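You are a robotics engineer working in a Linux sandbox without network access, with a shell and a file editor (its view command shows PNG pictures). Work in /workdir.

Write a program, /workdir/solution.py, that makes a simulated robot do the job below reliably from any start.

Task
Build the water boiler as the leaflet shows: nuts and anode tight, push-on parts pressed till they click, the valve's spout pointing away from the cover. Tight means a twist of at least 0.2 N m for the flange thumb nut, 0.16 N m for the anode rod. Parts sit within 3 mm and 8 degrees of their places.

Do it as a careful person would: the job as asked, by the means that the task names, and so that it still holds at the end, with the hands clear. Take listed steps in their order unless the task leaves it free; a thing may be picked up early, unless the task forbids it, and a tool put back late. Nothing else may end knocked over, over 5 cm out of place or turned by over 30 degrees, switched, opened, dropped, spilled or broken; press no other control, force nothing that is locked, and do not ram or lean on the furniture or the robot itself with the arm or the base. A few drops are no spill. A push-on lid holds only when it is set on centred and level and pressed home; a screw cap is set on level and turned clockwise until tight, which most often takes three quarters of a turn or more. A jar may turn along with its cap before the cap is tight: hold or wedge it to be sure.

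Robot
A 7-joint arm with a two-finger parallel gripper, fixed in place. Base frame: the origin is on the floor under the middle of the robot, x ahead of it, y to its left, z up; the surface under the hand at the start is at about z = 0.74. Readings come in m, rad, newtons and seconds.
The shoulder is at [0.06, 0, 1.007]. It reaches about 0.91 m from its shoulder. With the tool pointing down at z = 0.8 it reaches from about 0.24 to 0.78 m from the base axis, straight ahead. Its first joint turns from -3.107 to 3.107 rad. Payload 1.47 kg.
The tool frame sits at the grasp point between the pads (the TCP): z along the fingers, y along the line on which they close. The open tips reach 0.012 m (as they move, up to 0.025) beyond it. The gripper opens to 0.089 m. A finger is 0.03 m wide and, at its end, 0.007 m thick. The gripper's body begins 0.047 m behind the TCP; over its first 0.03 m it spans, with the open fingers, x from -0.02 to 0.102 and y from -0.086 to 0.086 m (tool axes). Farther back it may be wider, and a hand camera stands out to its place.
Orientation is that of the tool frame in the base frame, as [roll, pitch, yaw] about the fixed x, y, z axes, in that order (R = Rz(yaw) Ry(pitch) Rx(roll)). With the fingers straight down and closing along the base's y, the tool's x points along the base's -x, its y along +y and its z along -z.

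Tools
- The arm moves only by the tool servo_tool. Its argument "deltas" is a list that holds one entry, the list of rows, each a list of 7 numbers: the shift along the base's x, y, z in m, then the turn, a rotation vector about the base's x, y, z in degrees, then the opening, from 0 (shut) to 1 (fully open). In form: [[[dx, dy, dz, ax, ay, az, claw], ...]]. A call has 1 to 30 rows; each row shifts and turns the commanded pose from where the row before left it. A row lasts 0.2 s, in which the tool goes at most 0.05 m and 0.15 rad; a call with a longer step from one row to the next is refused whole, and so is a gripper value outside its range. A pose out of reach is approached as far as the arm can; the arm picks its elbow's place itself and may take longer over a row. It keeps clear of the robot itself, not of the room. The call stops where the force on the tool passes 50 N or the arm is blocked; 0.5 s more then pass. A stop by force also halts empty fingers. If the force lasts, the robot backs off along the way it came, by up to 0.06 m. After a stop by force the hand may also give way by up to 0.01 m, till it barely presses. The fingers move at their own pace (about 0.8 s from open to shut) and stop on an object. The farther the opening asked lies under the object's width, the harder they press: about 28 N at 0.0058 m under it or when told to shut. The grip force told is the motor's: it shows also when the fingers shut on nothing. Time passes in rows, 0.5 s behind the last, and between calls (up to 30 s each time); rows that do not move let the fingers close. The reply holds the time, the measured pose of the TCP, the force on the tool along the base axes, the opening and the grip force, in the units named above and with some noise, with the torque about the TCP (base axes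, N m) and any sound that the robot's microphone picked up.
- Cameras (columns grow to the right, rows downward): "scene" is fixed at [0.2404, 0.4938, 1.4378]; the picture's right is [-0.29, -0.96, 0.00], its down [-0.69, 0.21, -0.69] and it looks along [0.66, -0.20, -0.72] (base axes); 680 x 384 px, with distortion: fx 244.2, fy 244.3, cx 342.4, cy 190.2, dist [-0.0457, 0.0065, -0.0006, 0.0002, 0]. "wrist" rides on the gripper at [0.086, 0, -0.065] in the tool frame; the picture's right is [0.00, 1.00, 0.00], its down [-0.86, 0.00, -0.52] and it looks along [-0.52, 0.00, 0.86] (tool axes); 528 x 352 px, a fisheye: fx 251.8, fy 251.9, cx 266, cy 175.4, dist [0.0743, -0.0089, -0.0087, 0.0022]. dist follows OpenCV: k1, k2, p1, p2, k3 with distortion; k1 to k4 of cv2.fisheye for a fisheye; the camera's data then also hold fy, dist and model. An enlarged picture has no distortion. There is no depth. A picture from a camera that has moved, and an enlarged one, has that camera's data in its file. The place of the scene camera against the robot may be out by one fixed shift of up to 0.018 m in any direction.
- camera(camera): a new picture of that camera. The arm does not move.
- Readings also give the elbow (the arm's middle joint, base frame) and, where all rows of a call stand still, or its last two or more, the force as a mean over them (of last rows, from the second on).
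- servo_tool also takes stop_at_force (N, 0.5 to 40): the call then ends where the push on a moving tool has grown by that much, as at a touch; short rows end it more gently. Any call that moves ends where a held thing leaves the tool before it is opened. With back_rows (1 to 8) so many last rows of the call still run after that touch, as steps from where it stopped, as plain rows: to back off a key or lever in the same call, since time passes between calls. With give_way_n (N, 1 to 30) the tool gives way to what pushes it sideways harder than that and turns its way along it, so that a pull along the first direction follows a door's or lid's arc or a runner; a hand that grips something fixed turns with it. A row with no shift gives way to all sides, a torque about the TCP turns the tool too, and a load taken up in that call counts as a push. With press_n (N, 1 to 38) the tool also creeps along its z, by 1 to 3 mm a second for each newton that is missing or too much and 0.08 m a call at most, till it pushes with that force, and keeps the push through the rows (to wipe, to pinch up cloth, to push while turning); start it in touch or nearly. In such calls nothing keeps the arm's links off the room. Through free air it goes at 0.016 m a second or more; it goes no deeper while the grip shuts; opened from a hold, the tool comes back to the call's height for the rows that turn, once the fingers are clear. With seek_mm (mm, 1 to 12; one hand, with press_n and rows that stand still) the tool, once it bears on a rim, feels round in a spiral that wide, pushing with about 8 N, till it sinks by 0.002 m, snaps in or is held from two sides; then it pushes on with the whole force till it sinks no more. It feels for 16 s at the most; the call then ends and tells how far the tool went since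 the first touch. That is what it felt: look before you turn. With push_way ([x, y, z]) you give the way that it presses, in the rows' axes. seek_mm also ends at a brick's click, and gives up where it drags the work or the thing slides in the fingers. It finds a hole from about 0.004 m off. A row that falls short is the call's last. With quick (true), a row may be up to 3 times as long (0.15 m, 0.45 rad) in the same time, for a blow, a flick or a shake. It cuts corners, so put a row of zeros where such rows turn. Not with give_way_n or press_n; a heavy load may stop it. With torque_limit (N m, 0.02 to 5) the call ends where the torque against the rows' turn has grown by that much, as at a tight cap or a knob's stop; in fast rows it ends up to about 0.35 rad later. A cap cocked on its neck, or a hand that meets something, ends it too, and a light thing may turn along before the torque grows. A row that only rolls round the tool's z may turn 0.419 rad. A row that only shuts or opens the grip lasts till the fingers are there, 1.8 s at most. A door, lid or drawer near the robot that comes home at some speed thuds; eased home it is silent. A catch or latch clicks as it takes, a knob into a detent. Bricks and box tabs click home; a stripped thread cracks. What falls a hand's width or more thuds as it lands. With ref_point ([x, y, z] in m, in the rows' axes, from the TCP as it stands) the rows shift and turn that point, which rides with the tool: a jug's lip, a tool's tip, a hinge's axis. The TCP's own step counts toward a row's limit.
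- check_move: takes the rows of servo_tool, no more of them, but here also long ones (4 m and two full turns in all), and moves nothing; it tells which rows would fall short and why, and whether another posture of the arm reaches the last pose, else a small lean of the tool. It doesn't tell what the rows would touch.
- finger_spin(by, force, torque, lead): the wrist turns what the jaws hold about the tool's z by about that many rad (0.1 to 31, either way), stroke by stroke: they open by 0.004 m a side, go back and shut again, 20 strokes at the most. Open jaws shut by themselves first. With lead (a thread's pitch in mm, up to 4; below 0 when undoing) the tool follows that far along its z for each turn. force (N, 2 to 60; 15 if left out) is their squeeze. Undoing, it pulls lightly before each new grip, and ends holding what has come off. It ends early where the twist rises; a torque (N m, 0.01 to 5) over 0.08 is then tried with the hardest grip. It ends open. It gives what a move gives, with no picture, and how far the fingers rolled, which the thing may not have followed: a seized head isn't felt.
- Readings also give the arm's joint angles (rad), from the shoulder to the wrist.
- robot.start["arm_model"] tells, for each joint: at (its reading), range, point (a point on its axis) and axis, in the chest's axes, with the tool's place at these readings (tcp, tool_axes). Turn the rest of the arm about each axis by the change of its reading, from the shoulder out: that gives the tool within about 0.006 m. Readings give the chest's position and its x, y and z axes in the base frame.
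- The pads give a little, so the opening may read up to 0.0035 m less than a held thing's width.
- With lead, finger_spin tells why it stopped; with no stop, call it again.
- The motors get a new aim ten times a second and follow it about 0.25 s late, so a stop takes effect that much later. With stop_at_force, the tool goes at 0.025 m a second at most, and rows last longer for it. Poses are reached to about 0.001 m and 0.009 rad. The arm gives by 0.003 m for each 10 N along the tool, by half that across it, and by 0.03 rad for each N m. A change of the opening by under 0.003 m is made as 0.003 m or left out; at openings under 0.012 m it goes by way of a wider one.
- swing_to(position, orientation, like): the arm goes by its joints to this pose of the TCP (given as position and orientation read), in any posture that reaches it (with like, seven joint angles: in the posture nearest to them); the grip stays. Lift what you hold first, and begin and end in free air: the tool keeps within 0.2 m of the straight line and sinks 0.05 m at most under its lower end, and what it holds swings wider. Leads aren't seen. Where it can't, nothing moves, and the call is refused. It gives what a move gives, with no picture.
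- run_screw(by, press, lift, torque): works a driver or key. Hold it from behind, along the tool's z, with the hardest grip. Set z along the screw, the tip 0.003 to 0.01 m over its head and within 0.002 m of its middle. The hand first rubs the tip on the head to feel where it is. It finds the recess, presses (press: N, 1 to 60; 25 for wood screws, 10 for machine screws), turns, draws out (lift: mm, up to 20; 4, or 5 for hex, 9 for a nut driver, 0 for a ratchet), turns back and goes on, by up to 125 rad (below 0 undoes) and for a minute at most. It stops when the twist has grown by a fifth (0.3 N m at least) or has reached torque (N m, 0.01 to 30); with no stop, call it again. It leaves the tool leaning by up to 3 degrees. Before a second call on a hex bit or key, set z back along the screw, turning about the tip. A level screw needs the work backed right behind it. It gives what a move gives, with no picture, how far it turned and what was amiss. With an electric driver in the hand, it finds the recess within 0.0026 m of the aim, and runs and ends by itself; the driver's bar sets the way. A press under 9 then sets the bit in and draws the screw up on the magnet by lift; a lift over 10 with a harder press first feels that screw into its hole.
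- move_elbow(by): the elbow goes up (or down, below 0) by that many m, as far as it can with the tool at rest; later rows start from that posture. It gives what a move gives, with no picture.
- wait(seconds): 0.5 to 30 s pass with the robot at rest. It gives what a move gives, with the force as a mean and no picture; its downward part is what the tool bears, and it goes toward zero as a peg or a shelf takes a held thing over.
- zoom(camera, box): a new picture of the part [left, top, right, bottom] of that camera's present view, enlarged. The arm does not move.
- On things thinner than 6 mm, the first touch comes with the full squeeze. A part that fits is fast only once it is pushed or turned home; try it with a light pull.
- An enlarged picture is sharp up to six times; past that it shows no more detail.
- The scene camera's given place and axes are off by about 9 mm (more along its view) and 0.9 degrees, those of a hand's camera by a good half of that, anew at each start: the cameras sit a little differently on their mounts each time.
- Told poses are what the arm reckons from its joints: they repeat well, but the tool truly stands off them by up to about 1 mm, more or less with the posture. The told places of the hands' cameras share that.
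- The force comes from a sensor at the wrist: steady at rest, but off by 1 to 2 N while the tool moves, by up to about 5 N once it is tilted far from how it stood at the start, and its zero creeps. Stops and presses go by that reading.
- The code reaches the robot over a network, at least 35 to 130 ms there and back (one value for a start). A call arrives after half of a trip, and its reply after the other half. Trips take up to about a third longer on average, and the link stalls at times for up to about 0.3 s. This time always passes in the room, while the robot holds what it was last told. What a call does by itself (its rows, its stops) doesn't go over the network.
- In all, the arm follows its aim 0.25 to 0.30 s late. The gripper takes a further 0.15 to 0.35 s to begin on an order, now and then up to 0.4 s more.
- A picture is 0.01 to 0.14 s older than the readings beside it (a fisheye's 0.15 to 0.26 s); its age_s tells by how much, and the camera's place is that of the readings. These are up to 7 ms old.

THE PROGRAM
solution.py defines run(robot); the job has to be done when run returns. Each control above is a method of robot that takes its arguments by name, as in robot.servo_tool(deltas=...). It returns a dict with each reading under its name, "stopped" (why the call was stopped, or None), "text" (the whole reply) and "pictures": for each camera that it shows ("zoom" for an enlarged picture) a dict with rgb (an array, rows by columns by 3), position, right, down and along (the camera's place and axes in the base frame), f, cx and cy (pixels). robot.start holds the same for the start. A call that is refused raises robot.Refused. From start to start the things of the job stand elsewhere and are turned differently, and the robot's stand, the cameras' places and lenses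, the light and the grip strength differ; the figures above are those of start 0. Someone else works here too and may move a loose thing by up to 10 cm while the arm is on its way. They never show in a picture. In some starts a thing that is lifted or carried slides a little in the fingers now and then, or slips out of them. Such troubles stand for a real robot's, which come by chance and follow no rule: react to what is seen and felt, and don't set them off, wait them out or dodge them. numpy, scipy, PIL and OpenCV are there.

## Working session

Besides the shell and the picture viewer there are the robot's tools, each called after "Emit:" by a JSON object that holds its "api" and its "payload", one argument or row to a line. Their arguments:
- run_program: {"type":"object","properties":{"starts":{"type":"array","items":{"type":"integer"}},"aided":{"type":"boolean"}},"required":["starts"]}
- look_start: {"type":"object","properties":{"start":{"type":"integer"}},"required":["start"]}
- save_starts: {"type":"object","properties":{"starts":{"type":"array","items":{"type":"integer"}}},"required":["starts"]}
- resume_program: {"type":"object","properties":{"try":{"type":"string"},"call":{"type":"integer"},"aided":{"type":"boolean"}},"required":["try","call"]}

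Start 0 reads:
time: 0.0
position: [0.4415, -0.1389, 1.0552]
orientation: [-3.141, 0.0, -3.141]
force: [0.0, 0.0, 0.0]
wrist_torque: [0.0, 0.0, 0.0]
gripper_width: 0.0887
finger_force: 0.2
joint angles: [-0.787, -0.271, 0.382, 2.047, 0.103, 1.347, 2.7]
elbow: [0.052, 0.036, 1.302]
chest position: [-0.0, -0.0001, 1.007]
chest axes: [[1.0, 0.0003, 0.0], [-0.0003, 1.0, 0.0], [0.0, 0.0, 1.0]]
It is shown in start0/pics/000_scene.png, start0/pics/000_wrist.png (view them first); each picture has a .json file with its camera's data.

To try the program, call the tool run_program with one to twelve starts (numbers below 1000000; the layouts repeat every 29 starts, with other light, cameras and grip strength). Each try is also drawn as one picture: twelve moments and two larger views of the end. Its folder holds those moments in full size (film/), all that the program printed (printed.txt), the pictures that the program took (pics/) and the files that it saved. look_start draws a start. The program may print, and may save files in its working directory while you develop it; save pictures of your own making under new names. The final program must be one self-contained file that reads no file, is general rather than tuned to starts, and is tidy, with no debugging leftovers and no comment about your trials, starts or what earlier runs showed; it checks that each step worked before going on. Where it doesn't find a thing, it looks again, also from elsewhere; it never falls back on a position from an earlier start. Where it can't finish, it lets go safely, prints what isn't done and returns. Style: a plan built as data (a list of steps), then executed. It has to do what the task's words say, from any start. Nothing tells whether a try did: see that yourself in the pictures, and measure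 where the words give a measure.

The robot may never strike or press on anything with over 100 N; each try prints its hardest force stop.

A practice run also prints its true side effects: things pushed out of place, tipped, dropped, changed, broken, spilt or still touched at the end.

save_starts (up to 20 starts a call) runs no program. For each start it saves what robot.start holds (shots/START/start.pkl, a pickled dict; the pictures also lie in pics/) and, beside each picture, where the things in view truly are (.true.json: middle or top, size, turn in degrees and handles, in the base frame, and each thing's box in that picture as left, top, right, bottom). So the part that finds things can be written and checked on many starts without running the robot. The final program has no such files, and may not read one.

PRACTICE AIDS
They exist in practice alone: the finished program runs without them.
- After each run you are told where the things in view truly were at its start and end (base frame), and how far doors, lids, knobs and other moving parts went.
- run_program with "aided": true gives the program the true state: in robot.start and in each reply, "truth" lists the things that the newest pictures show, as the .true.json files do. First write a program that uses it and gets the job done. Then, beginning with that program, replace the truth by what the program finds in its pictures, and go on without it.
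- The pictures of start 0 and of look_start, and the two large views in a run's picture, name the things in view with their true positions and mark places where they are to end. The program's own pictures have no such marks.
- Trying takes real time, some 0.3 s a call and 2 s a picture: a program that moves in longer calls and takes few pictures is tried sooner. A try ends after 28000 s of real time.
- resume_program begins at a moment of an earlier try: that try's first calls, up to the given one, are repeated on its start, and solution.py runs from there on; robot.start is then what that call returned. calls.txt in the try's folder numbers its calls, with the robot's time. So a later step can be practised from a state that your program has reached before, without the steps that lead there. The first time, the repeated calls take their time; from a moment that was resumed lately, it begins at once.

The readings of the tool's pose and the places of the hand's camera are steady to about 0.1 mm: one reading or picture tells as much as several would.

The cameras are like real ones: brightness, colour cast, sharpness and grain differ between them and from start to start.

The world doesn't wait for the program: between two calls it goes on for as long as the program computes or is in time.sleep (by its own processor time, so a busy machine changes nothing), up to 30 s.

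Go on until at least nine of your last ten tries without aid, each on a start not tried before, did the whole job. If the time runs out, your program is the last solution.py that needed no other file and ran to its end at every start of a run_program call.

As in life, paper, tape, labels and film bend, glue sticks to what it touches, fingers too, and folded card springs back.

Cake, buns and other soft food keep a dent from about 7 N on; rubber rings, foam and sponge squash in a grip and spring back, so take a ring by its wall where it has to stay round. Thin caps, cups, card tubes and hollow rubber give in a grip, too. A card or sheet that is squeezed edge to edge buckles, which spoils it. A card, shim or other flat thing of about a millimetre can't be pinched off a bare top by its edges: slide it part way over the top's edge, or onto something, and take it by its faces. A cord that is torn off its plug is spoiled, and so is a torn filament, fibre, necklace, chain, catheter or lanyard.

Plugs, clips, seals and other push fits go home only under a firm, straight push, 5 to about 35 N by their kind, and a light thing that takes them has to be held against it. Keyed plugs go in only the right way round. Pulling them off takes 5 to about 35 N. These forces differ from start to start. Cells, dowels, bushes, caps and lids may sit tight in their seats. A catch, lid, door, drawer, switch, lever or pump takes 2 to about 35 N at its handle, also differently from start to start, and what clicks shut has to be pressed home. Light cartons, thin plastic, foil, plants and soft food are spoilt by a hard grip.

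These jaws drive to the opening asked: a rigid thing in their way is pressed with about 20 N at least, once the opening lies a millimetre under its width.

```bash
cd /workdir; ls -laR . | head -50; cat start0/pics/*.json; nproc; free -g; python3 -c "import numpy, scipy, cv2, PIL; print(numpy.__version__, scipy.__version__, cv2.__version__, PIL.__version__)"; python3 --version; pip list 2>/dev/null
```

```text
.:
total 16
drwxr-xr-x  4 agent agent 4096 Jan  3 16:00 .
drwxr-xr-x 22 root  root  4096 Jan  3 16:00 ..
drwxr-xr-x  2 agent agent 4096 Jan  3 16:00 pics
drwxr-xr-x  3 agent agent 4096 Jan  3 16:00 start0

./pics:
total 8
drwxr-xr-x 2 agent agent 4096 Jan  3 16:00 .
drwxr-xr-x 4 agent agent 4096 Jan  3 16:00 ..

./start0:
total 12
drwxr-xr-x 3 agent agent 4096 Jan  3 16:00 .
drwxr-xr-x 4 agent agent 4096 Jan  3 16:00 ..
drwxr-xr-x 2 agent agent 4096 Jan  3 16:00 pics

./start0/pics:
total 692
drwxr-xr-x 2 agent agent   4096 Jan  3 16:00 .
drwxr-xr-x 3 agent agent   4096 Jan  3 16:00 ..
-rw-r--r-- 1 agent agent    278 Jan  1  1970 000_scene.json
-rw-r--r-- 1 agent agent 399184 Jan  1  1970 000_scene.png
-rw-r--r-- 1 agent agent    272 Jan  1  1970 000_wrist.json
-rw-r--r-- 1 agent agent 290548 Jan  1  1970 000_wrist.png
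{"position": [0.2404, 0.4938, 1.4378], "right": [-0.2911, -0.9567, 0.0], "down": [-0.6913, 0.2103, -0.6913], "along": [0.6614, -0.2012, -0.7225], "f": 244.2, "cx": 342.4, "cy": 190.2, "fy": 244.3, "dist": [-0.0457, 0.0065, -0.0006, 0.0002, 0], "model": "radial", "age_s": 0.082}{"position": [0.3543, -0.1387, 1.1201], "right": [0.0006, 1.0, 0.0009], "down": [0.8563, -0.001, 0.5164], "along": [0.5164, 0.0004, -0.8563], "f": 251.8, "cx": 266.0, "cy": 175.4, "fy": 251.9, "dist": [0.0743, -0.0089, -0.0087, 0.0022], "model": "fisheye", "age_s": 0.262}2
               total        used        free      shared  buff/cache   available
Mem:               3           0           3           0           0           3
Swap:              0           0           0
2.3.5 1.16.1 4.12.0 12.3.0
Python 3.13.15
```

View /workdir/start0/pics/000_scene.png

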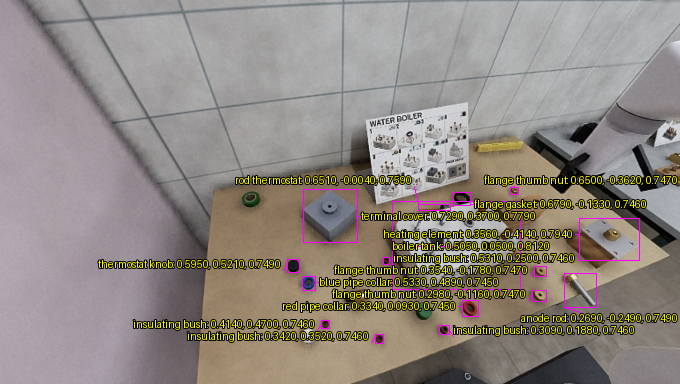

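View /workdir/start0/pics/000_wrist.png

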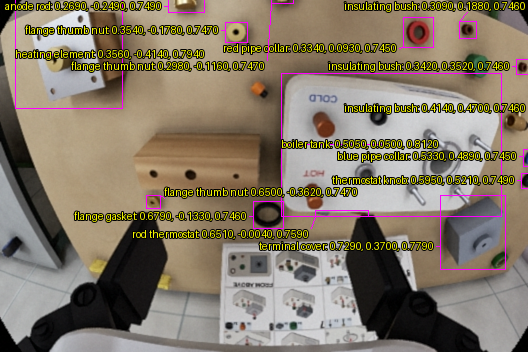

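Emit:
{"api": "save_starts", "payload": {
  "starts": [0,1,2,3,4,5,6,7,8,9,10,11,12,13,14,15,16,17,18,19]
}}

```text
shots/0: start.pkl, pics/000_scene.true.json, pics/000_wrist.true.json
shots/1: start.pkl, pics/000_scene.true.json, pics/000_wrist.true.json
shots/2: start.pkl, pics/000_scene.true.json, pics/000_wrist.true.json
shots/3: start.pkl, pics/000_scene.true.json, pics/000_wrist.true.json
shots/4: start.pkl, pics/000_scene.true.json, pics/000_wrist.true.json
shots/5: start.pkl, pics/000_scene.true.json, pics/000_wrist.true.json
shots/6: start.pkl, pics/000_scene.true.json, pics/000_wrist.true.json
shots/7: start.pkl, pics/000_scene.true.json, pics/000_wrist.true.json
shots/8: start.pkl, pics/000_scene.true.json, pics/000_wrist.true.json
shots/9: start.pkl, pics/000_scene.true.json, pics/000_wrist.true.json
shots/10: start.pkl, pics/000_scene.true.json, pics/000_wrist.true.json
shots/11: start.pkl, pics/000_scene.true.json, pics/000_wrist.true.json
shots/12: start.pkl, pics/000_scene.true.json, pics/000_wrist.true.json
shots/13: start.pkl, pics/000_scene.true.json, pics/000_wrist.true.json
shots/14: start.pkl, pics/000_scene.true.json, pics/000_wrist.true.json
shots/15: start.pkl, pics/000_scene.true.json, pics/000_wrist.true.json
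shots/16: start.pkl, pics/000_scene.true.json, pics/000_wrist.true.json
shots/17: start.pkl, pics/000_scene.true.json, pics/000_wrist.true.json
shots/18: start.pkl, pics/000_scene.true.json, pics/000_wrist.true.json
shots/19: start.pkl, pics/000_scene.true.json, pics/000_wrist.true.json
```

Emit:
{"api": "look_start", "payload": {
  "start": 1
}}

```text
time: 0.0
position: [0.3884, -0.0124, 1.0701]
orientation: [3.141, 0.0, 3.141]
force: [0.0, 0.0, 0.0]
wrist_torque: [0.0, 0.0, 0.0]
gripper_width: 0.0887
finger_force: 0.1
joint angles: [1.279, -0.946, -0.803, 2.169, -0.628, 1.707, -2.505]
elbow: [0.034, -0.218, 1.2082]
chest position: [0.0001, 0.0, 1.007]
chest axes: [[1.0, 0.0001, 0.0], [-0.0001, 1.0, 0.0], [0.0, 0.0, 1.0]]
pictures: runs/002_start1/pics/000_scene.png, runs/002_start1/pics/000_wrist.png
```

```bash
cd /workdir; ls -R shots/0; python3 -c "
import json,pickle
d=json.load(open('shots/0/pics/000_scene.true.json'))
print(type(d))
for t in (d if isinstance(d,list) else d.items()): print(t)
print()
d=json.load(open('shots/0/pics/000_wrist.true.json'))
for t in (d if isinstance(d,list) else d.items()): print(t)
s=pickle.load(open('shots/0/start.pkl','rb'))
for k,v in s.items():
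    if k=='pictures':
        for c,p in v.items(): print(c,{a:(b if a!='rgb' else b.shape) for a,b in p.items()})
    else: print(k,v)
"
```

```text
shots/0:
pics
start.pkl

shots/0/pics:
000_scene.json
000_scene.png
000_scene.true.json
000_wrist.json
000_wrist.png
000_wrist.true.json
<class 'dict'>
('time_s', 0.0)
('things', [{'name': 'boiler tank', 'centre': [0.505, 0.05, 0.812], 'size': [0.32, 0.18, 0.144], 'yaw': -91.0, 'tilt': 0, 'foot_top_z': [0.74, 0.884], 'box': [392, 201, 520, 289]}, {'name': 'flange gasket', 'centre': [0.679, -0.133, 0.746], 'size': [0.058, 0.058, 0.012], 'yaw': -87.0, 'tilt': 0, 'foot_top_z': [0.74, 0.752], 'box': [453, 192, 470, 205]}, {'name': 'heating element', 'centre': [0.356, -0.414, 0.794], 'size': [0.112, 0.112, 0.094], 'yaw': -85.0, 'tilt': 0, 'foot_top_z': [0.746, 0.841], 'box': [579, 218, 639, 260]}, {'name': 'insulating bush', 'centre': [0.342, 0.352, 0.746], 'size': [0.018, 0.018, 0.012], 'yaw': -173.0, 'tilt': 0, 'foot_top_z': [0.74, 0.752], 'box': [375, 334, 383, 343]}, {'name': 'insulating bush', 'centre': [0.531, 0.25, 0.746], 'size': [0.018, 0.018, 0.012], 'yaw': 11.0, 'tilt': 0, 'foot_top_z': [0.74, 0.752], 'box': [383, 257, 389, 264]}, {'name': 'insulating bush', 'centre': [0.414, 0.47, 0.746], 'size': [0.018, 0.018, 0.012], 'yaw': 83.0, 'tilt': 0, 'foot_top_z': [0.74, 0.752], 'box': [321, 320, 329, 328]}, {'name': 'insulating bush', 'centre': [0.309, 0.188, 0.746], 'size': [0.018, 0.018, 0.012], 'yaw': -112.0, 'tilt': 0, 'foot_top_z': [0.74, 0.752], 'box': [439, 325, 449, 334]}, {'name': 'red pipe collar', 'centre': [0.334, 0.093, 0.745], 'size': [0.036, 0.036, 0.011], 'yaw': 51.0, 'tilt': 0, 'foot_top_z': [0.74, 0.751], 'box': [462, 300, 478, 316]}, {'name': 'blue pipe collar', 'centre': [0.533, 0.489, 0.745], 'size': [0.036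, 0.036, 0.011], 'yaw': -131.0, 'tilt': 0, 'foot_top_z': [0.74, 0.751], 'box': [302, 276, 315, 290]}, {'name': 'flange thumb nut', 'centre': [0.298, -0.116, 0.747], 'size': [0.027, 0.027, 0.014], 'yaw': 12.0, 'tilt': 0, 'foot_top_z': [0.74, 0.754], 'box': [532, 290, 546, 301]}, {'name': 'flange thumb nut', 'centre': [0.354, -0.178, 0.747], 'size': [0.027, 0.027, 0.014], 'yaw': -82.0, 'tilt': 0, 'foot_top_z': [0.74, 0.754], 'box': [534, 266, 546, 276]}, {'name': 'flange thumb nut', 'centre': [0.65, -0.362, 0.747], 'size': [0.027, 0.027, 0.014], 'yaw': 51.0, 'tilt': 0, 'foot_top_z': [0.74, 0.754], 'box': [510, 187, 518, 194]}, {'name': 'rod thermostat', 'centre': [0.651, -0.004, 0.759], 'size': [0.038, 0.038, 0.137], 'yaw': 74.0, 'tilt': 90, 'foot_top_z': [0.74, 0.778], 'box': [418, 204, 450, 210]}, {'name': 'terminal cover', 'centre': [0.729, 0.37, 0.779], 'size': [0.126, 0.126, 0.078], 'yaw': 119.0, 'tilt': 0, 'foot_top_z': [0.74, 0.818], 'box': [303, 189, 357, 242]}, {'name': 'thermostat knob', 'centre': [0.595, 0.521, 0.749], 'size': [0.034, 0.034, 0.018], 'yaw': -94.0, 'tilt': 0, 'foot_top_z': [0.74, 0.758], 'box': [287, 259, 299, 272]}, {'name': 'anode rod', 'centre': [0.269, -0.249, 0.749], 'size': [0.029, 0.029, 0.089], 'yaw': -129.0, 'tilt': 80, 'foot_top_z': [0.724, 0.773], 'box': [564, 273, 596, 307]}])

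('time_s', 0.0)
('things', [{'name': 'boiler tank', 'centre': [0.505, 0.05, 0.812], 'size': [0.32, 0.18, 0.144], 'yaw': -91.0, 'tilt': 0, 'foot_top_z': [0.74, 0.884], 'box': [281, 73, 501, 216]}, {'name': 'flange gasket', 'centre': [0.679, -0.133, 0.746], 'size': [0.058, 0.058, 0.012], 'yaw': -87.0, 'tilt': 0, 'foot_top_z': [0.74, 0.752], 'box': [253, 201, 283, 228]}, {'name': 'heating element', 'centre': [0.356, -0.414, 0.794], 'size': [0.112, 0.112, 0.094], 'yaw': -85.0, 'tilt': 0, 'foot_top_z': [0.746, 0.841], 'box': [15, -4, 122, 108]}, {'name': 'insulating bush', 'centre': [0.342, 0.352, 0.746], 'size': [0.018, 0.018, 0.012], 'yaw': -173.0, 'tilt': 0, 'foot_top_z': [0.74, 0.752], 'box': [516, 59, 529, 74]}, {'name': 'insulating bush', 'centre': [0.531, 0.25, 0.746], 'size': [0.018, 0.018, 0.012], 'yaw': 11.0, 'tilt': 0, 'foot_top_z': [0.74, 0.752]}, {'name': 'insulating bush', 'centre': [0.414, 0.47, 0.746], 'size': [0.018, 0.018, 0.012], 'yaw': 83.0, 'tilt': 0, 'foot_top_z': [0.74, 0.752], 'box': [538, 104, 548, 115]}, {'name': 'insulating bush', 'centre': [0.309, 0.188, 0.746], 'size': [0.018, 0.018, 0.012], 'yaw': -112.0, 'tilt': 0, 'foot_top_z': [0.74, 0.752], 'box': [459, 21, 476, 38]}, {'name': 'red pipe collar', 'centre': [0.334, 0.093, 0.745], 'size': [0.036, 0.036, 0.011], 'yaw': 51.0, 'tilt': 0, 'foot_top_z': [0.74, 0.751], 'box': [403, 17, 433, 47]}, {'name': 'blue pipe collar', 'centre': [0.533, 0.489, 0.745], 'size': [0.036, 0.036, 0.011], 'yaw': -131.0, 'tilt': 0, 'foot_top_z': [0.74, 0.751], 'box': [523, 149, 536, 166]}, {'name': 'flange thumb nut', 'centre': [0.298, -0.116, 0.747], 'size': [0.027, 0.027, 0.014], 'yaw': 12.0, 'tilt': 0, 'foot_top_z': [0.74, 0.754], 'box': [271, -18, 293, 3]}, {'name': 'flange thumb nut', 'centre': [0.354, -0.178, 0.747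], 'size': [0.027, 0.027, 0.014], 'yaw': -82.0, 'tilt': 0, 'foot_top_z': [0.74, 0.754], 'box': [225, 22, 247, 42]}, {'name': 'flange thumb nut', 'centre': [0.65, -0.362, 0.747], 'size': [0.027, 0.027, 0.014], 'yaw': 51.0, 'tilt': 0, 'foot_top_z': [0.74, 0.754], 'box': [146, 195, 160, 208]}, {'name': 'rod thermostat', 'centre': [0.651, -0.004, 0.759], 'size': [0.038, 0.038, 0.137], 'yaw': 74.0, 'tilt': 90, 'foot_top_z': [0.74, 0.778], 'box': [315, 210, 368, 216]}, {'name': 'terminal cover', 'centre': [0.729, 0.37, 0.779], 'size': [0.126, 0.126, 0.078], 'yaw': 119.0, 'tilt': 0, 'foot_top_z': [0.74, 0.818], 'box': [440, 195, 505, 269]}, {'name': 'thermostat knob', 'centre': [0.595, 0.521, 0.749], 'size': [0.034, 0.034, 0.018], 'yaw': -94.0, 'tilt': 0, 'foot_top_z': [0.74, 0.758], 'box': [521, 173, 534, 188]}, {'name': 'anode rod', 'centre': [0.269, -0.249, 0.749], 'size': [0.029, 0.029, 0.089], 'yaw': -129.0, 'tilt': 80, 'foot_top_z': [0.724, 0.773], 'box': [168, -55, 204, 12]}])
stopped None
text time: 0.0
position: [0.4415, -0.1389, 1.0552]
orientation: [-3.141, 0.0, -3.141]
force: [0.0, 0.0, 0.0]
wrist_torque: [0.0, 0.0, 0.0]
gripper_width: 0.0887
finger_force: 0.2
joint angles: [-0.787, -0.271, 0.382, 2.047, 0.103, 1.347, 2.7]
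elbow: [0.052, 0.036, 1.302]
chest position: [-0.0, -0.0001, 1.007]
chest axes: [[1.0, 0.0003, 0.0], [-0.0003, 1.0, 0.0], [0.0, 0.0, 1.0]]
time 0.0
position [0.4415, -0.1389, 1.0552]
orientation [-3.141, 0.0, -3.141]
force [0.0, 0.0, 0.0]
wrist_torque [0.0, 0.0, 0.0]
gripper_width 0.0887
finger_force 0.2
joint angles [-0.787, -0.271, 0.382, 2.047, 0.103, 1.347, 2.7]
elbow [0.052, 0.036, 1.302]
chest position [-0.0, -0.0001, 1.007]
chest axes [[1.0, 0.0003, 0.0], [-0.0003, 1.0, 0.0], [0.0, 0.0, 1.0]]
scene {'position': array([0.2404, 0.4938, 1.4378]), 'right': array([-0.2911, -0.9567,  0.    ]), 'down': array([-0.6913,  0.2103, -0.6913]), 'along': array([ 0.6614, -0.2012, -0.7225]), 'f': 244.2, 'cx': 342.4, 'cy': 190.2, 'fy': 244.3, 'dist': array([-0.0457,  0.0065, -0.0006,  0.0002,  0.    ]), 'model': 'radial', 'age_s': 0.082, 'rgb': (384, 680, 3)}
wrist {'position': array([ 0.3543, -0.1387,  1.1201]), 'right': array([6.e-04, 1.e+00, 9.e-04]), 'down': array([ 0.8563, -0.001 ,  0.5164]), 'along': array([ 5.164e-01,  4.000e-04, -8.563e-01]), 'f': 251.8, 'cx': 266.0, 'cy': 175.4, 'fy': 251.9, 'dist': array([ 0.0743, -0.0089, -0.0087,  0.0022]), 'model': 'fisheye', 'age_s': 0.262, 'rgb': (352, 528, 3)}
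arm_model {'at': [-0.78802, -0.27122, 0.3824, 2.04657, 0.1028, 1.34809, 2.70055], 'range': [[-3.05433, 3.05433], [-2.02458, 2.05949], [-3.05433, 3.05433], [-0.05236, 3.15905], [-3.05433, 3.05433], [-1.65806, 3.10669], [-3.05433, 3.05433]], 'point': [[0.06, 0.0, 0.0], [0.06, 0.0, 0.0], [0.0046, 0.0557, 0.2823], [0.0516, 0.0362, 0.2953], [0.3725, -0.1065, 0.2951], [0.3725, -0.1065, 0.2951], [0.4413, -0.1389, 0.1981]], 'axis': [[0.0, 0.0, 1.0], [0.7089, 0.7053, 0.0], [-0.189, 0.1899, 0.9634], [0.4042, 0.9092, -0.1], [0.8821, -0.4164, -0.2203], [0.4269, 0.9043, 0.0002], [0.0006, 0.0, -1.0]], 'slides': [False, False, False, False, False, False, False], 'tcp': [0.4413, -0.1389, 0.0483], 'tool_axes': [[-1.0, 0.0, -0.0006], [0.0, 1.0, 0.0], [0.0006, 0.0, -1.0]]}
```

View /workdir/runs/002_start1/pics/000_scene.png

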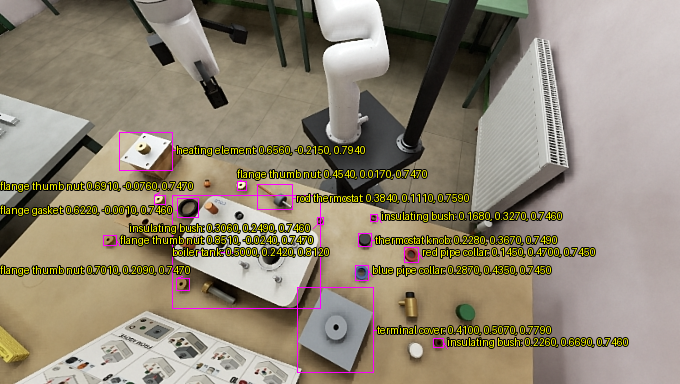

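View /workdir/runs/002_start1/pics/000_wrist.png

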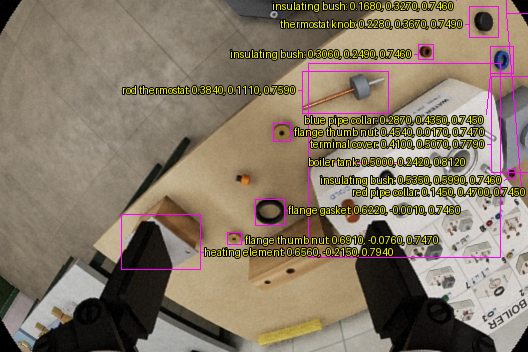

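Emit:
{"api": "save_starts", "payload": {
  "starts": [20,21,22,23,24,25,26,27,28]
}}

```text
shots/20: start.pkl, pics/000_scene.true.json, pics/000_wrist.true.json
shots/21: start.pkl, pics/000_scene.true.json, pics/000_wrist.true.json
shots/22: start.pkl, pics/000_scene.true.json, pics/000_wrist.true.json
shots/23: start.pkl, pics/000_scene.true.json, pics/000_wrist.true.json
shots/24: start.pkl, pics/000_scene.true.json, pics/000_wrist.true.json
shots/25: start.pkl, pics/000_scene.true.json, pics/000_wrist.true.json
shots/26: start.pkl, pics/000_scene.true.json, pics/000_wrist.true.json
shots/27: start.pkl, pics/000_scene.true.json, pics/000_wrist.true.json
shots/28: start.pkl, pics/000_scene.true.json, pics/000_wrist.true.json
```

```bash
cd /workdir; mkdir -p v; cat > mont.py <<'E'
import sys,cv2,numpy as np
def mont(files,out,cols=2,scale=1.0,labels=True):
    ims=[cv2.imread(f) if isinstance(f,str) else f for f in files]
    ims=[cv2.resize(i,None,fx=scale,fy=scale,interpolation=cv2.INTER_CUBIC if scale>1 else cv2.INTER_AREA) for i in ims]
    h=max(i.shape[0] for i in ims); w=max(i.shape[1] for i in ims)
    rows=(len(ims)+cols-1)//cols
    M=np.zeros((rows*h,cols*w,3),np.uint8)
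    for k,i in enumerate(ims):
        r,c=divmod(k,cols); M[r*h:r*h+i.shape[0],c*w:c*w+i.shape[1]]=i
        if labels and isinstance(files[k],str): cv2.putText(M,files[k][-28:],(c*w+3,r*h+12),0,0.4,(0,255,255),1)
    cv2.imwrite(out,M)
if __name__=='__main__':
    mont(sys.argv[4:],sys.argv[1],int(sys.argv[2]),float(sys.argv[3]))
E
python3 mont.py v/a.png 3 1 $(for i in 0 1 2 3 4 5 6 7 8; do echo shots/$i/pics/000_scene.png; done)
```

```text
(no output)
```

View /workdir/v/a.png

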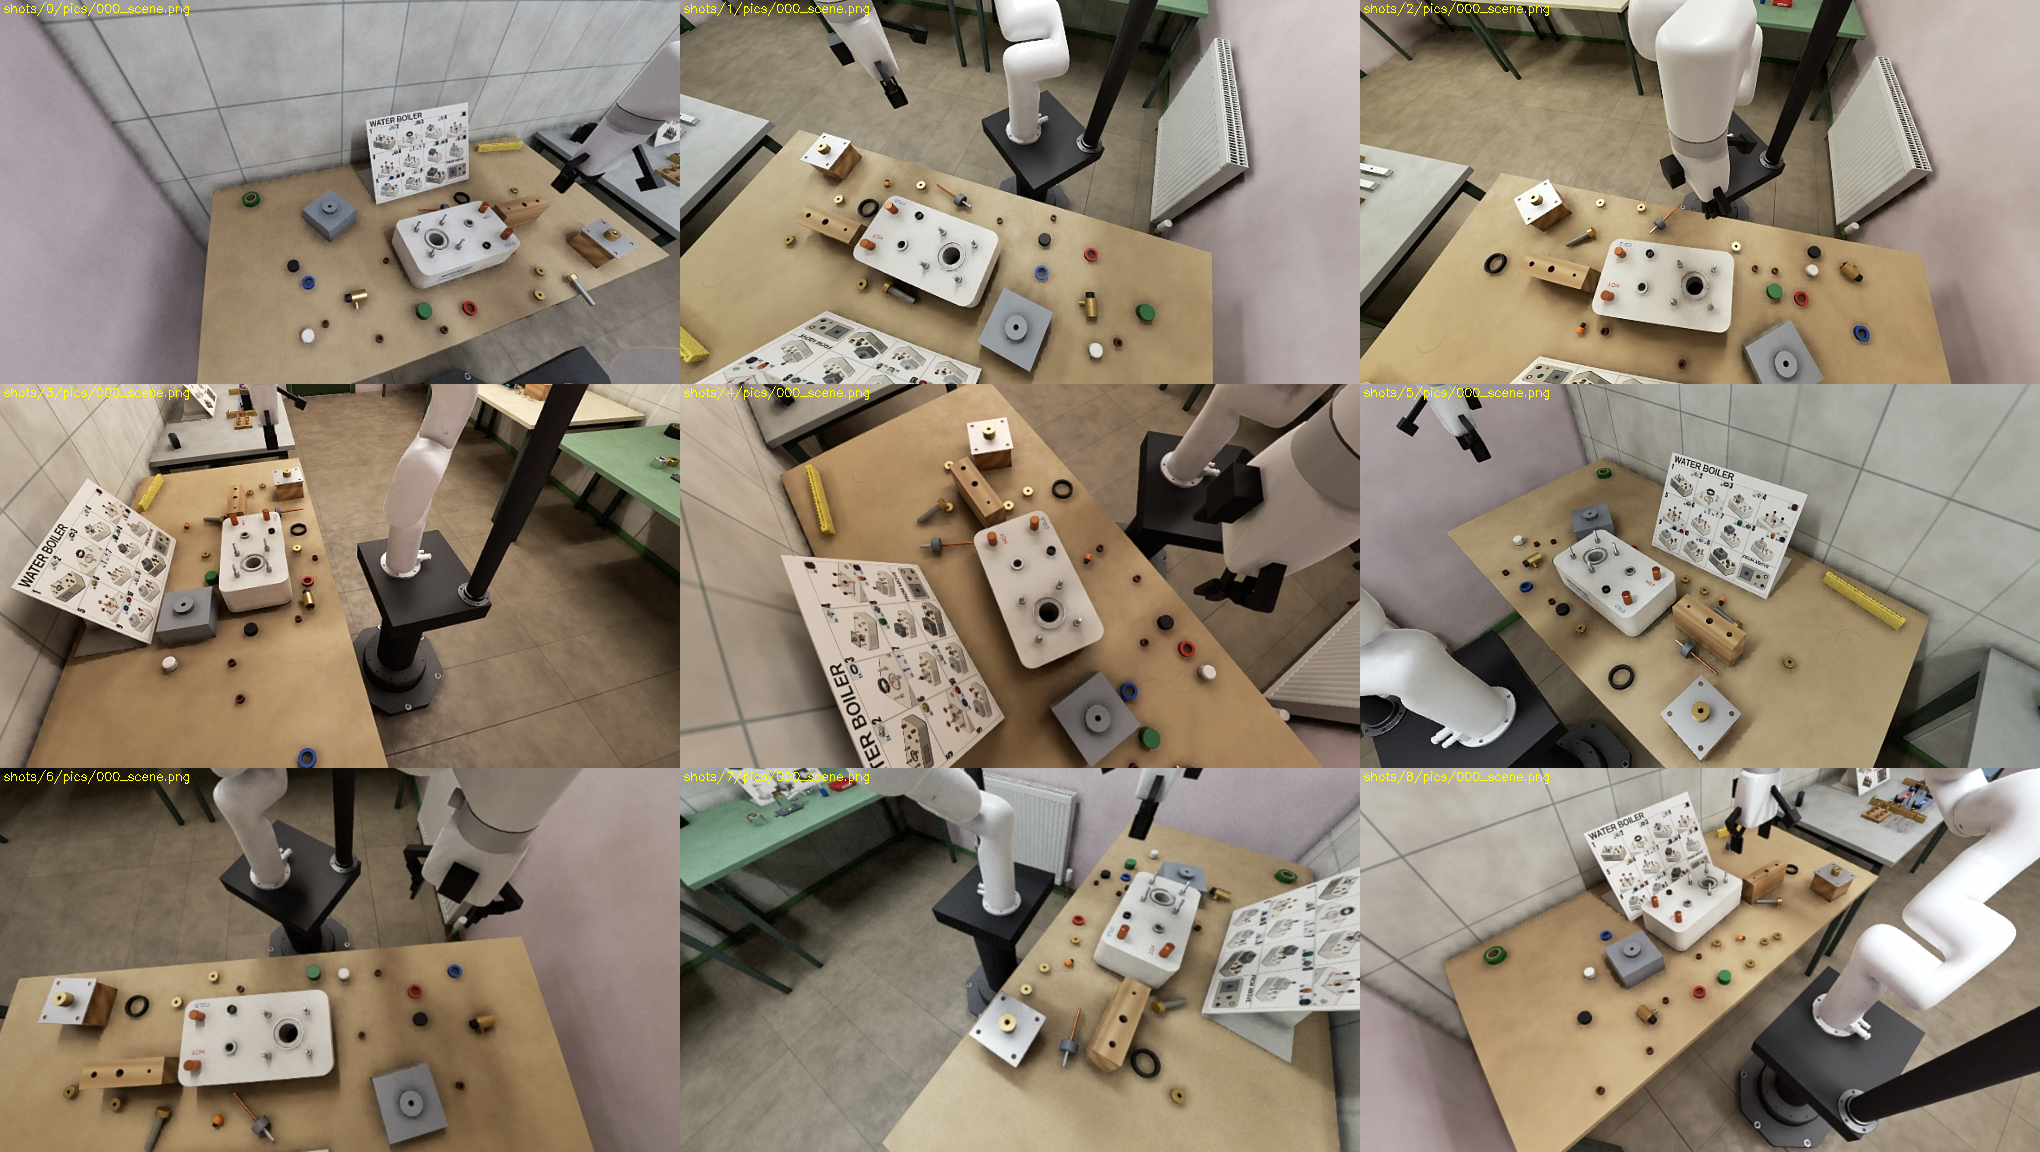

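```bash
cd /workdir; cat > solution.py <<'E'
import numpy as np, cv2, pickle
def run(robot):
    print(robot.start.keys())
    print(dir(robot))
    for t in robot.start.get('truth',[]): print(t)
    for i,box in enumerate([[360,95,475,210],[362,110,422,160],[410,100,472,150],[365,150,425,205],[412,140,472,195],[380,190,530,295]]):
        r=robot.zoom(camera='scene',box=box)
        p=r['pictures']['zoom']
        print({k:(v if k!='rgb' else v.shape) for k,v in p.items()}, r['time'])
    for i,box in enumerate([[215,230,380,352],[275,65,505,220],[0,0,528,352],[200,100,288,159]]):
        r=robot.zoom(camera='wrist',box=box)
        p=r['pictures']['zoom']
        print({k:(v if k!='rgb' else v.shape) for k,v in p.items()}, r['time'])
    print(r['text'])
    r=robot.servo_tool(deltas=[[[0.02,0,0,0,0,0,1]]])
    print(r['text']); print(r.keys(), r['pictures'].keys())
E
```

```text
(no output)
```

Emit:
{"api": "run_program", "payload": {
  "starts": [0],
  "aided": true
}}

```text
start 0: the program crashed; ended at 0 s after 1 calls; force stops 0; side effects: none; picture: runs/004_start0/film.png
truly, at the start (base frame, m): boiler tank middle [0.505, 0.05, 0.812], turned -91.0 degrees; flange gasket middle [0.679, -0.133, 0.746], turned -87.0 degrees; heating element middle [0.356, -0.414, 0.794], turned -85.0 degrees; insulating bush middle [0.342, 0.352, 0.746], turned -173.0 degrees; insulating bush middle [0.531, 0.25, 0.746], turned 11.0 degrees; insulating bush middle [0.414, 0.47, 0.746], turned 83.0 degrees; insulating bush middle [0.309, 0.188, 0.746], turned -112.0 degrees; red pipe collar middle [0.334, 0.093, 0.745], turned 51.0 degrees; blue pipe collar middle [0.533, 0.489, 0.745], turned -131.0 degrees; flange thumb nut middle [0.298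, -0.116, 0.747], turned 12.0 degrees; flange thumb nut middle [0.354, -0.178, 0.747], turned -82.0 degrees; flange thumb nut middle [0.65, -0.362, 0.747], turned 51.0 degrees; rod thermostat middle [0.651, -0.004, 0.759], turned 74.0 degrees; terminal cover middle [0.729, 0.37, 0.779], turned 119.0 degrees; thermostat knob middle [0.595, 0.521, 0.749], turned -94.0 degrees; anode rod middle [0.269, -0.249, 0.749], turned -129.0 degrees
truly, at the end (base frame, m): boiler tank middle [0.505, 0.05, 0.812], turned -91.0 degrees; flange gasket middle [0.679, -0.133, 0.746], turned -87.0 degrees; heating element middle [0.356, -0.414, 0.794], turned -85.0 degrees; insulating bush middle [0.342, 0.352, 0.746], turned -173.0 degrees; insulating bush middle [0.531, 0.25, 0.746], turned 11.0 degrees; insulating bush middle [0.414, 0.47, 0.746], turned 83.0 degrees; insulating bush middle [0.309, 0.188, 0.746], turned -112.0 degrees; red pipe collar middle [0.334, 0.093, 0.745], turned 51.0 degrees; blue pipe collar middle [0.533, 0.489, 0.745], turned -131.0 degrees; flange thumb nut middle [0.298, -0.116, 0.747], turned 12.0 degrees; flange thumb nut middle [0.6, -0.201, 0.747], turned 171.0 degrees; flange thumb nut middle [0.354, -0.178, 0.747], turned -82.0 degrees; flange thumb nut middle [0.65, -0.362, 0.747], turned 51.0 degrees; rod thermostat middle [0.651, -0.004, 0.759], turned 74.0 degrees; terminal cover middle [0.729, 0.37, 0.779], turned 119.0 degrees; thermostat knob middle [0.595, 0.521, 0.749], turned -94.0 degrees
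'name': 'heating element', 'centre': [0.356, -0.414, 0.794], 'size': [0.112, 0.112, 0.094], 'yaw': -85.0, 'tilt': 0, 'foot_top_z': [0.746, 0.841]}
{'name': 'insulating bush', 'centre': [0.342, 0.352, 0.746], 'size': [0.018, 0.018, 0.012], 'yaw': -173.0, 'tilt': 0, 'foot_top_z': [0.74, 0.752]}
{'name': 'insulating bush', 'centre': [0.531, 0.25, 0.746], 'size': [0.018, 0.018, 0.012], 'yaw': 11.0, 'tilt': 0, 'foot_top_z': [0.74, 0.752]}
{'name': 'insulating bush', 'centre': [0.414, 0.47, 0.746], 'size': [0.018, 0.018, 0.012], 'yaw': 83.0, 'tilt': 0, 'foot_top_z': [0.74, 0.752]}
{'name': 'insulating bush', 'centre': [0.309, 0.188, 0.746], 'size': [0.018, 0.018, 0.012], 'yaw': -112.0, 'tilt': 0, 'foot_top_z': [0.74, 0.752]}
{'name': 'red pipe collar', 'centre': [0.334, 0.093, 0.745], 'size': [0.036, 0.036, 0.011], 'yaw': 51.0, 'tilt': 0, 'foot_top_z': [0.74, 0.751]}
{'name': 'blue pipe collar', 'centre': [0.533, 0.489, 0.745], 'size': [0.036, 0.036, 0.011], 'yaw': -131.0, 'tilt': 0, 'foot_top_z': [0.74, 0.751]}
{'name': 'flange thumb nut', 'centre': [0.298, -0.116, 0.747], 'size': [0.027, 0.027, 0.014], 'yaw': 12.0, 'tilt': 0, 'foot_top_z': [0.74, 0.754]}
{'name': 'flange thumb nut', 'centre': [0.354, -0.178, 0.747], 'size': [0.027, 0.027, 0.014], 'yaw': -82.0, 'tilt': 0, 'foot_top_z': [0.74, 0.754]}
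{'name': 'flange thumb nut', 'centre': [0.65, -0.362, 0.747], 'size': [0.027, 0.027, 0.014], 'yaw': 51.0, 'tilt': 0, 'foot_top_z': [0.74, 0.754]}
{'name': 'rod thermostat', 'centre': [0.651, -0.004, 0.759], 'size': [0.038, 0.038, 0.137], 'yaw': 74.0, 'tilt': 90, 'foot_top_z': [0.74, 0.778]}
{'name': 'terminal cover', 'centre': [0.729, 0.37, 0.779], 'size': [0.126, 0.126, 0.078], 'yaw': 119.0, 'tilt': 0, 'foot_top_z': [0.74, 0.818]}
{'name': 'thermostat knob', 'centre': [0.595, 0.521, 0.749], 'size': [0.034, 0.034, 0.018], 'yaw': -94.0, 'tilt': 0, 'foot_top_z': [0.74, 0.758]}
{'name': 'anode rod', 'centre': [0.269, -0.249, 0.749], 'size': [0.029, 0.029, 0.089], 'yaw': -129.0, 'tilt': 80, 'foot_top_z': [0.724, 0.773]}
Traceback (most recent call last):
  File "solution.py", line 9, in run
    print({k:(v if k!='rgb' else v.shape) for k,v in p.items()}, r['time'])
                                                                 ~^^^^^^^^
KeyError: 'time'
```

```bash
cd /workdir; sed -i "s/, r\['time'\])/, r.keys())/" solution.py; cat solution.py; head -c 1500 runs/004_start0/printed.txt; ls -R runs/004_start0 | head -40
```

```text
import numpy as np, cv2, pickle
def run(robot):
    print(robot.start.keys())
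    print(dir(robot))
    for t in robot.start.get('truth',[]): print(t)
    for i,box in enumerate([[360,95,475,210],[362,110,422,160],[410,100,472,150],[365,150,425,205],[412,140,472,195],[380,190,530,295]]):
        r=robot.zoom(camera='scene',box=box)
        p=r['pictures']['zoom']
        print({k:(v if k!='rgb' else v.shape) for k,v in p.items()}, r.keys())
    for i,box in enumerate([[215,230,380,352],[275,65,505,220],[0,0,528,352],[200,100,288,159]]):
        r=robot.zoom(camera='wrist',box=box)
        p=r['pictures']['zoom']
        print({k:(v if k!='rgb' else v.shape) for k,v in p.items()}, r.keys())
    print(r['text'])
    r=robot.servo_tool(deltas=[[[0.02,0,0,0,0,0,1]]])
    print(r['text']); print(r.keys(), r['pictures'].keys())
dict_keys(['stopped', 'text', 'time', 'position', 'orientation', 'force', 'wrist_torque', 'gripper_width', 'finger_force', 'joint angles', 'elbow', 'chest position', 'chest axes', 'truth', 'pictures', 'arm_model'])
['Refused', '__class__', '__copy__', '__deepcopy__', '__delattr__', '__dict__', '__dir__', '__doc__', '__eq__', '__firstlineno__', '__format__', '__ge__', '__getattr__', '__getattribute__', '__getstate__', '__gt__', '__hash__', '__init__', '__init_subclass__', '__le__', '__lt__', '__module__', '__ne__', '__new__', '__reduce__', '__reduce_ex__', '__repr__', '__setattr__', '__sizeof__', '__static_attributes__', '__str__', '__subclasshook__', '__weakref__', '_answer', '_n', 'start']
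{'name': 'boiler tank', 'centre': [0.505, 0.05, 0.812], 'size': [0.32, 0.18, 0.144], 'yaw': -91.0, 'tilt': 0, 'foot_top_z': [0.74, 0.884]}
{'name': 'flange gasket', 'centre': [0.679, -0.133, 0.746], 'size': [0.058, 0.058, 0.012], 'yaw': -87.0, 'tilt': 0, 'foot_top_z': [0.74, 0.752]}
{'name': 'heating element', 'centre': [0.356, -0.414, 0.794], 'size': [0.112, 0.112, 0.094], 'yaw': -85.0, 'tilt': 0, 'foot_top_z': [0.746, 0.841]}
{'name': 'insulating bush', 'centre': [0.342, 0.352, 0.746], 'size': [0.018, 0.018, 0.012], 'yaw': -173.0, 'tilt': 0, 'foot_top_z': [0.74, 0.752]}
{'name': 'insulating bush', 'centre': [0.531, 0.25, 0.746], 'size': [0.018, 0.018, 0.012], 'yaw': 11.0, 'tilt': 0, 'foot_top_z': [0.74, 0.752]}
{'name': 'insulating bush', 'centre': [0.414, 0.47, 0.746], 'size': [0.018, 0runs/004_start0:
calls.txt
film
film.png
pics
printed.txt
solution.py

runs/004_start0/film:
00_0s.png
01_0s.png
02_0s.png
03_0s.png
04_0s.png
05_0s.png
06_0s.png
07_0s.png
08_0s.png
09_0s.png
10_0s.png
11_0s.png

runs/004_start0/pics:
000_scene.json
000_scene.png
000_wrist.json
000_wrist.png
001_zoom.json
001_zoom.png
```

Emit:
{"api": "run_program", "payload": {
  "starts": [0]
}}

```text
start 0: the program ran to its end; ended at 2 s after 11 calls; force stops 0; side effects: none; picture: runs/005_start0/film.png
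truly, at the start (base frame, m): boiler tank middle [0.505, 0.05, 0.812], turned -91.0 degrees; flange gasket middle [0.679, -0.133, 0.746], turned -87.0 degrees; heating element middle [0.356, -0.414, 0.794], turned -85.0 degrees; insulating bush middle [0.342, 0.352, 0.746], turned -173.0 degrees; insulating bush middle [0.531, 0.25, 0.746], turned 11.0 degrees; insulating bush middle [0.414, 0.47, 0.746], turned 83.0 degrees; insulating bush middle [0.309, 0.188, 0.746], turned -112.0 degrees; red pipe collar middle [0.334, 0.093, 0.745], turned 51.0 degrees; blue pipe collar middle [0.533, 0.489, 0.745], turned -131.0 degrees; flange thumb nut middle [0.298, -0.116, 0.747], turned 12.0 degrees; flange thumb nut middle [0.354, -0.178, 0.747], turned -82.0 degrees; flange thumb nut middle [0.65, -0.362, 0.747], turned 51.0 degrees; rod thermostat middle [0.651, -0.004, 0.759], turned 74.0 degrees; terminal cover middle [0.729, 0.37, 0.779], turned 119.0 degrees; thermostat knob middle [0.595, 0.521, 0.749], turned -94.0 degrees; anode rod middle [0.269, -0.249, 0.749], turned -129.0 degrees
truly, at the end (base frame, m): boiler tank middle [0.505, 0.05, 0.812], turned -91.0 degrees; flange gasket middle [0.679, -0.133, 0.746], turned -87.0 degrees; heating element middle [0.356, -0.414, 0.794], turned -85.0 degrees; insulating bush middle [0.342, 0.352, 0.746], turned -173.0 degrees; insulating bush middle [0.531, 0.25, 0.746], turned 11.0 degrees; insulating bush middle [0.414, 0.47, 0.746], turned 83.0 degrees; insulating bush middle [0.309, 0.188, 0.746], turned -112.0 degrees; red pipe collar middle [0.334, 0.093, 0.745], turned 51.0 degrees; blue pipe collar middle [0.533, 0.489, 0.745], turned -131.0 degrees; flange thumb nut middle [0.298, -0.116, 0.747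], turned 12.0 degrees; flange thumb nut middle [0.354, -0.178, 0.747], turned -82.0 degrees; flange thumb nut middle [0.65, -0.362, 0.747], turned 51.0 degrees; rod thermostat middle [0.651, -0.004, 0.759], turned 74.0 degrees; terminal cover middle [0.729, 0.37, 0.779], turned 119.0 degrees; thermostat knob middle [0.595, 0.521, 0.749], turned -94.0 degrees; anode rod middle [0.269, -0.249, 0.749], turned -129.0 degrees
n': array([0.2404, 0.4938, 1.4378]), 'right': array([-0.2911, -0.9567,  0.    ]), 'down': array([-0.6913,  0.2103, -0.6913]), 'along': array([ 0.6614, -0.2012, -0.7225]), 'f': 864.4, 'cx': -70.1, 'cy': 0.5, 'age_s': 0.061, 'rgb': (385, 680, 3)} dict_keys(['stopped', 'text', '3.54 times; it has an f, cx and cy of its own', 'pictures'])
{'position': array([ 0.3543, -0.1388,  1.1202]), 'right': array([9.e-04, 1.e+00, 7.e-04]), 'down': array([ 0.8561, -0.0012,  0.5167]), 'along': array([ 5.167e-01,  1.000e-04, -8.561e-01]), 'f': 663.4, 'cx': 156.6, 'cy': -96.7, 'age_s': 0.244, 'rgb': (528, 528, 3)} dict_keys(['stopped', 'text', '2.63 times; it has an f, cx and cy of its own', 'pictures'])
{'position': array([ 0.3543, -0.1388,  1.1202]), 'right': array([9.e-04, 1.e+00, 7.e-04]), 'down': array([ 0.8562, -0.0012,  0.5167]), 'along': array([ 5.167e-01,  1.000e-04, -8.562e-01]), 'f': 393.5, 'cx': -14.4, 'cy': 341.9, 'age_s': 0.247, 'rgb': (528, 528, 3)} dict_keys(['stopped', 'text', '1.56 times; it has an f, cx and cy of its own', 'pictures'])
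{'position': array([ 0.3543, -0.1388,  1.1201]), 'right': array([9.e-04, 1.e+00, 7.e-04]), 'down': array([ 0.8562, -0.0012,  0.5166]), 'along': array([ 5.166e-01,  1.000e-04, -8.562e-01]), 'f': 123.1, 'cx': 263.8, 'cy': 263.8, 'age_s': 0.24, 'rgb': (528, 528, 3)} dict_keys(['stopped', 'text', '0.49 times; it has an f, cx and cy of its own', 'pictures'])
{'position': array([ 0.3543, -0.1388,  1.1201]), 'right': array([9.e-04, 1.e+00, 7.e-04]), 'down': array([ 0.8562, -0.0012,  0.5166]), 'along': array([ 5.166e-01,  1.000e-04, -8.562e-01]), 'f': 1454.1, 'cx': 397.4, 'cy': 538.4, 'age_s': 0.244, 'rgb': (528, 528, 3)} dict_keys(['stopped', 'text', '5.77 times; it has an f, cx and cy of its own', 'pictures'])
5.77 times; it has an f, cx and cy of its own
time: 1.5
position: [0.4612, -0.1389, 1.0558]
orientation: [-3.141, 0.0, -3.141]
force: [-0.2, 0.2, 0.5]
wrist_torque: [-0.03, -0.04, 0.0]
gripper_width: 0.0887
finger_force: 0.0
joint angles: [-0.784, -0.204, 0.405, 1.984, 0.082, 1.346, 2.737]
elbow: [0.066, 0.023, 1.3039]
joints allow a turn about the tool's z of: [0.349, -5.934]
chest position: [-0.0, -0.0001, 1.007]
chest axes: [[1.0, 0.0, 0.0], [0.0, 1.0, 0.0], [0.0, 0.0, 1.0]]
dict_keys(['stopped', 'text', 'time', 'position', 'orientation', 'force', 'wrist_torque', 'gripper_width', 'finger_force', 'joint angles', 'elbow', "joints allow a turn about the tool's z of", 'chest position', 'chest axes', 'pictures']) dict_keys([])
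```

```bash
cd /workdir; ls runs/005_start0/pics; cat runs/005_start0/calls.txt; python3 mont.py v/a.png 3 1 runs/005_start0/pics/00[1-6]_zoom.png;  python3 mont.py v/b.png 2 1.3 runs/005_start0/pics/00[7-9]_zoom.png runs/005_start0/pics/010_zoom.png
```

```text
000_scene.json
000_scene.png
000_wrist.json
000_wrist.png
001_zoom.json
001_zoom.png
002_zoom.json
002_zoom.png
003_zoom.json
003_zoom.png
004_zoom.json
004_zoom.png
005_zoom.json
005_zoom.png
006_zoom.json
006_zoom.png
007_zoom.json
007_zoom.png
008_zoom.json
008_zoom.png
009_zoom.json
009_zoom.png
010_zoom.json
010_zoom.png
1 0.0 s zoom
2 0.1 s zoom
3 0.2 s zoom
4 0.2 s zoom
5 0.3 s zoom
6 0.4 s zoom
7 0.5 s zoom
8 0.5 s zoom
9 0.6 s zoom
10 0.7 s zoom
11 1.5 s servo_tool
```

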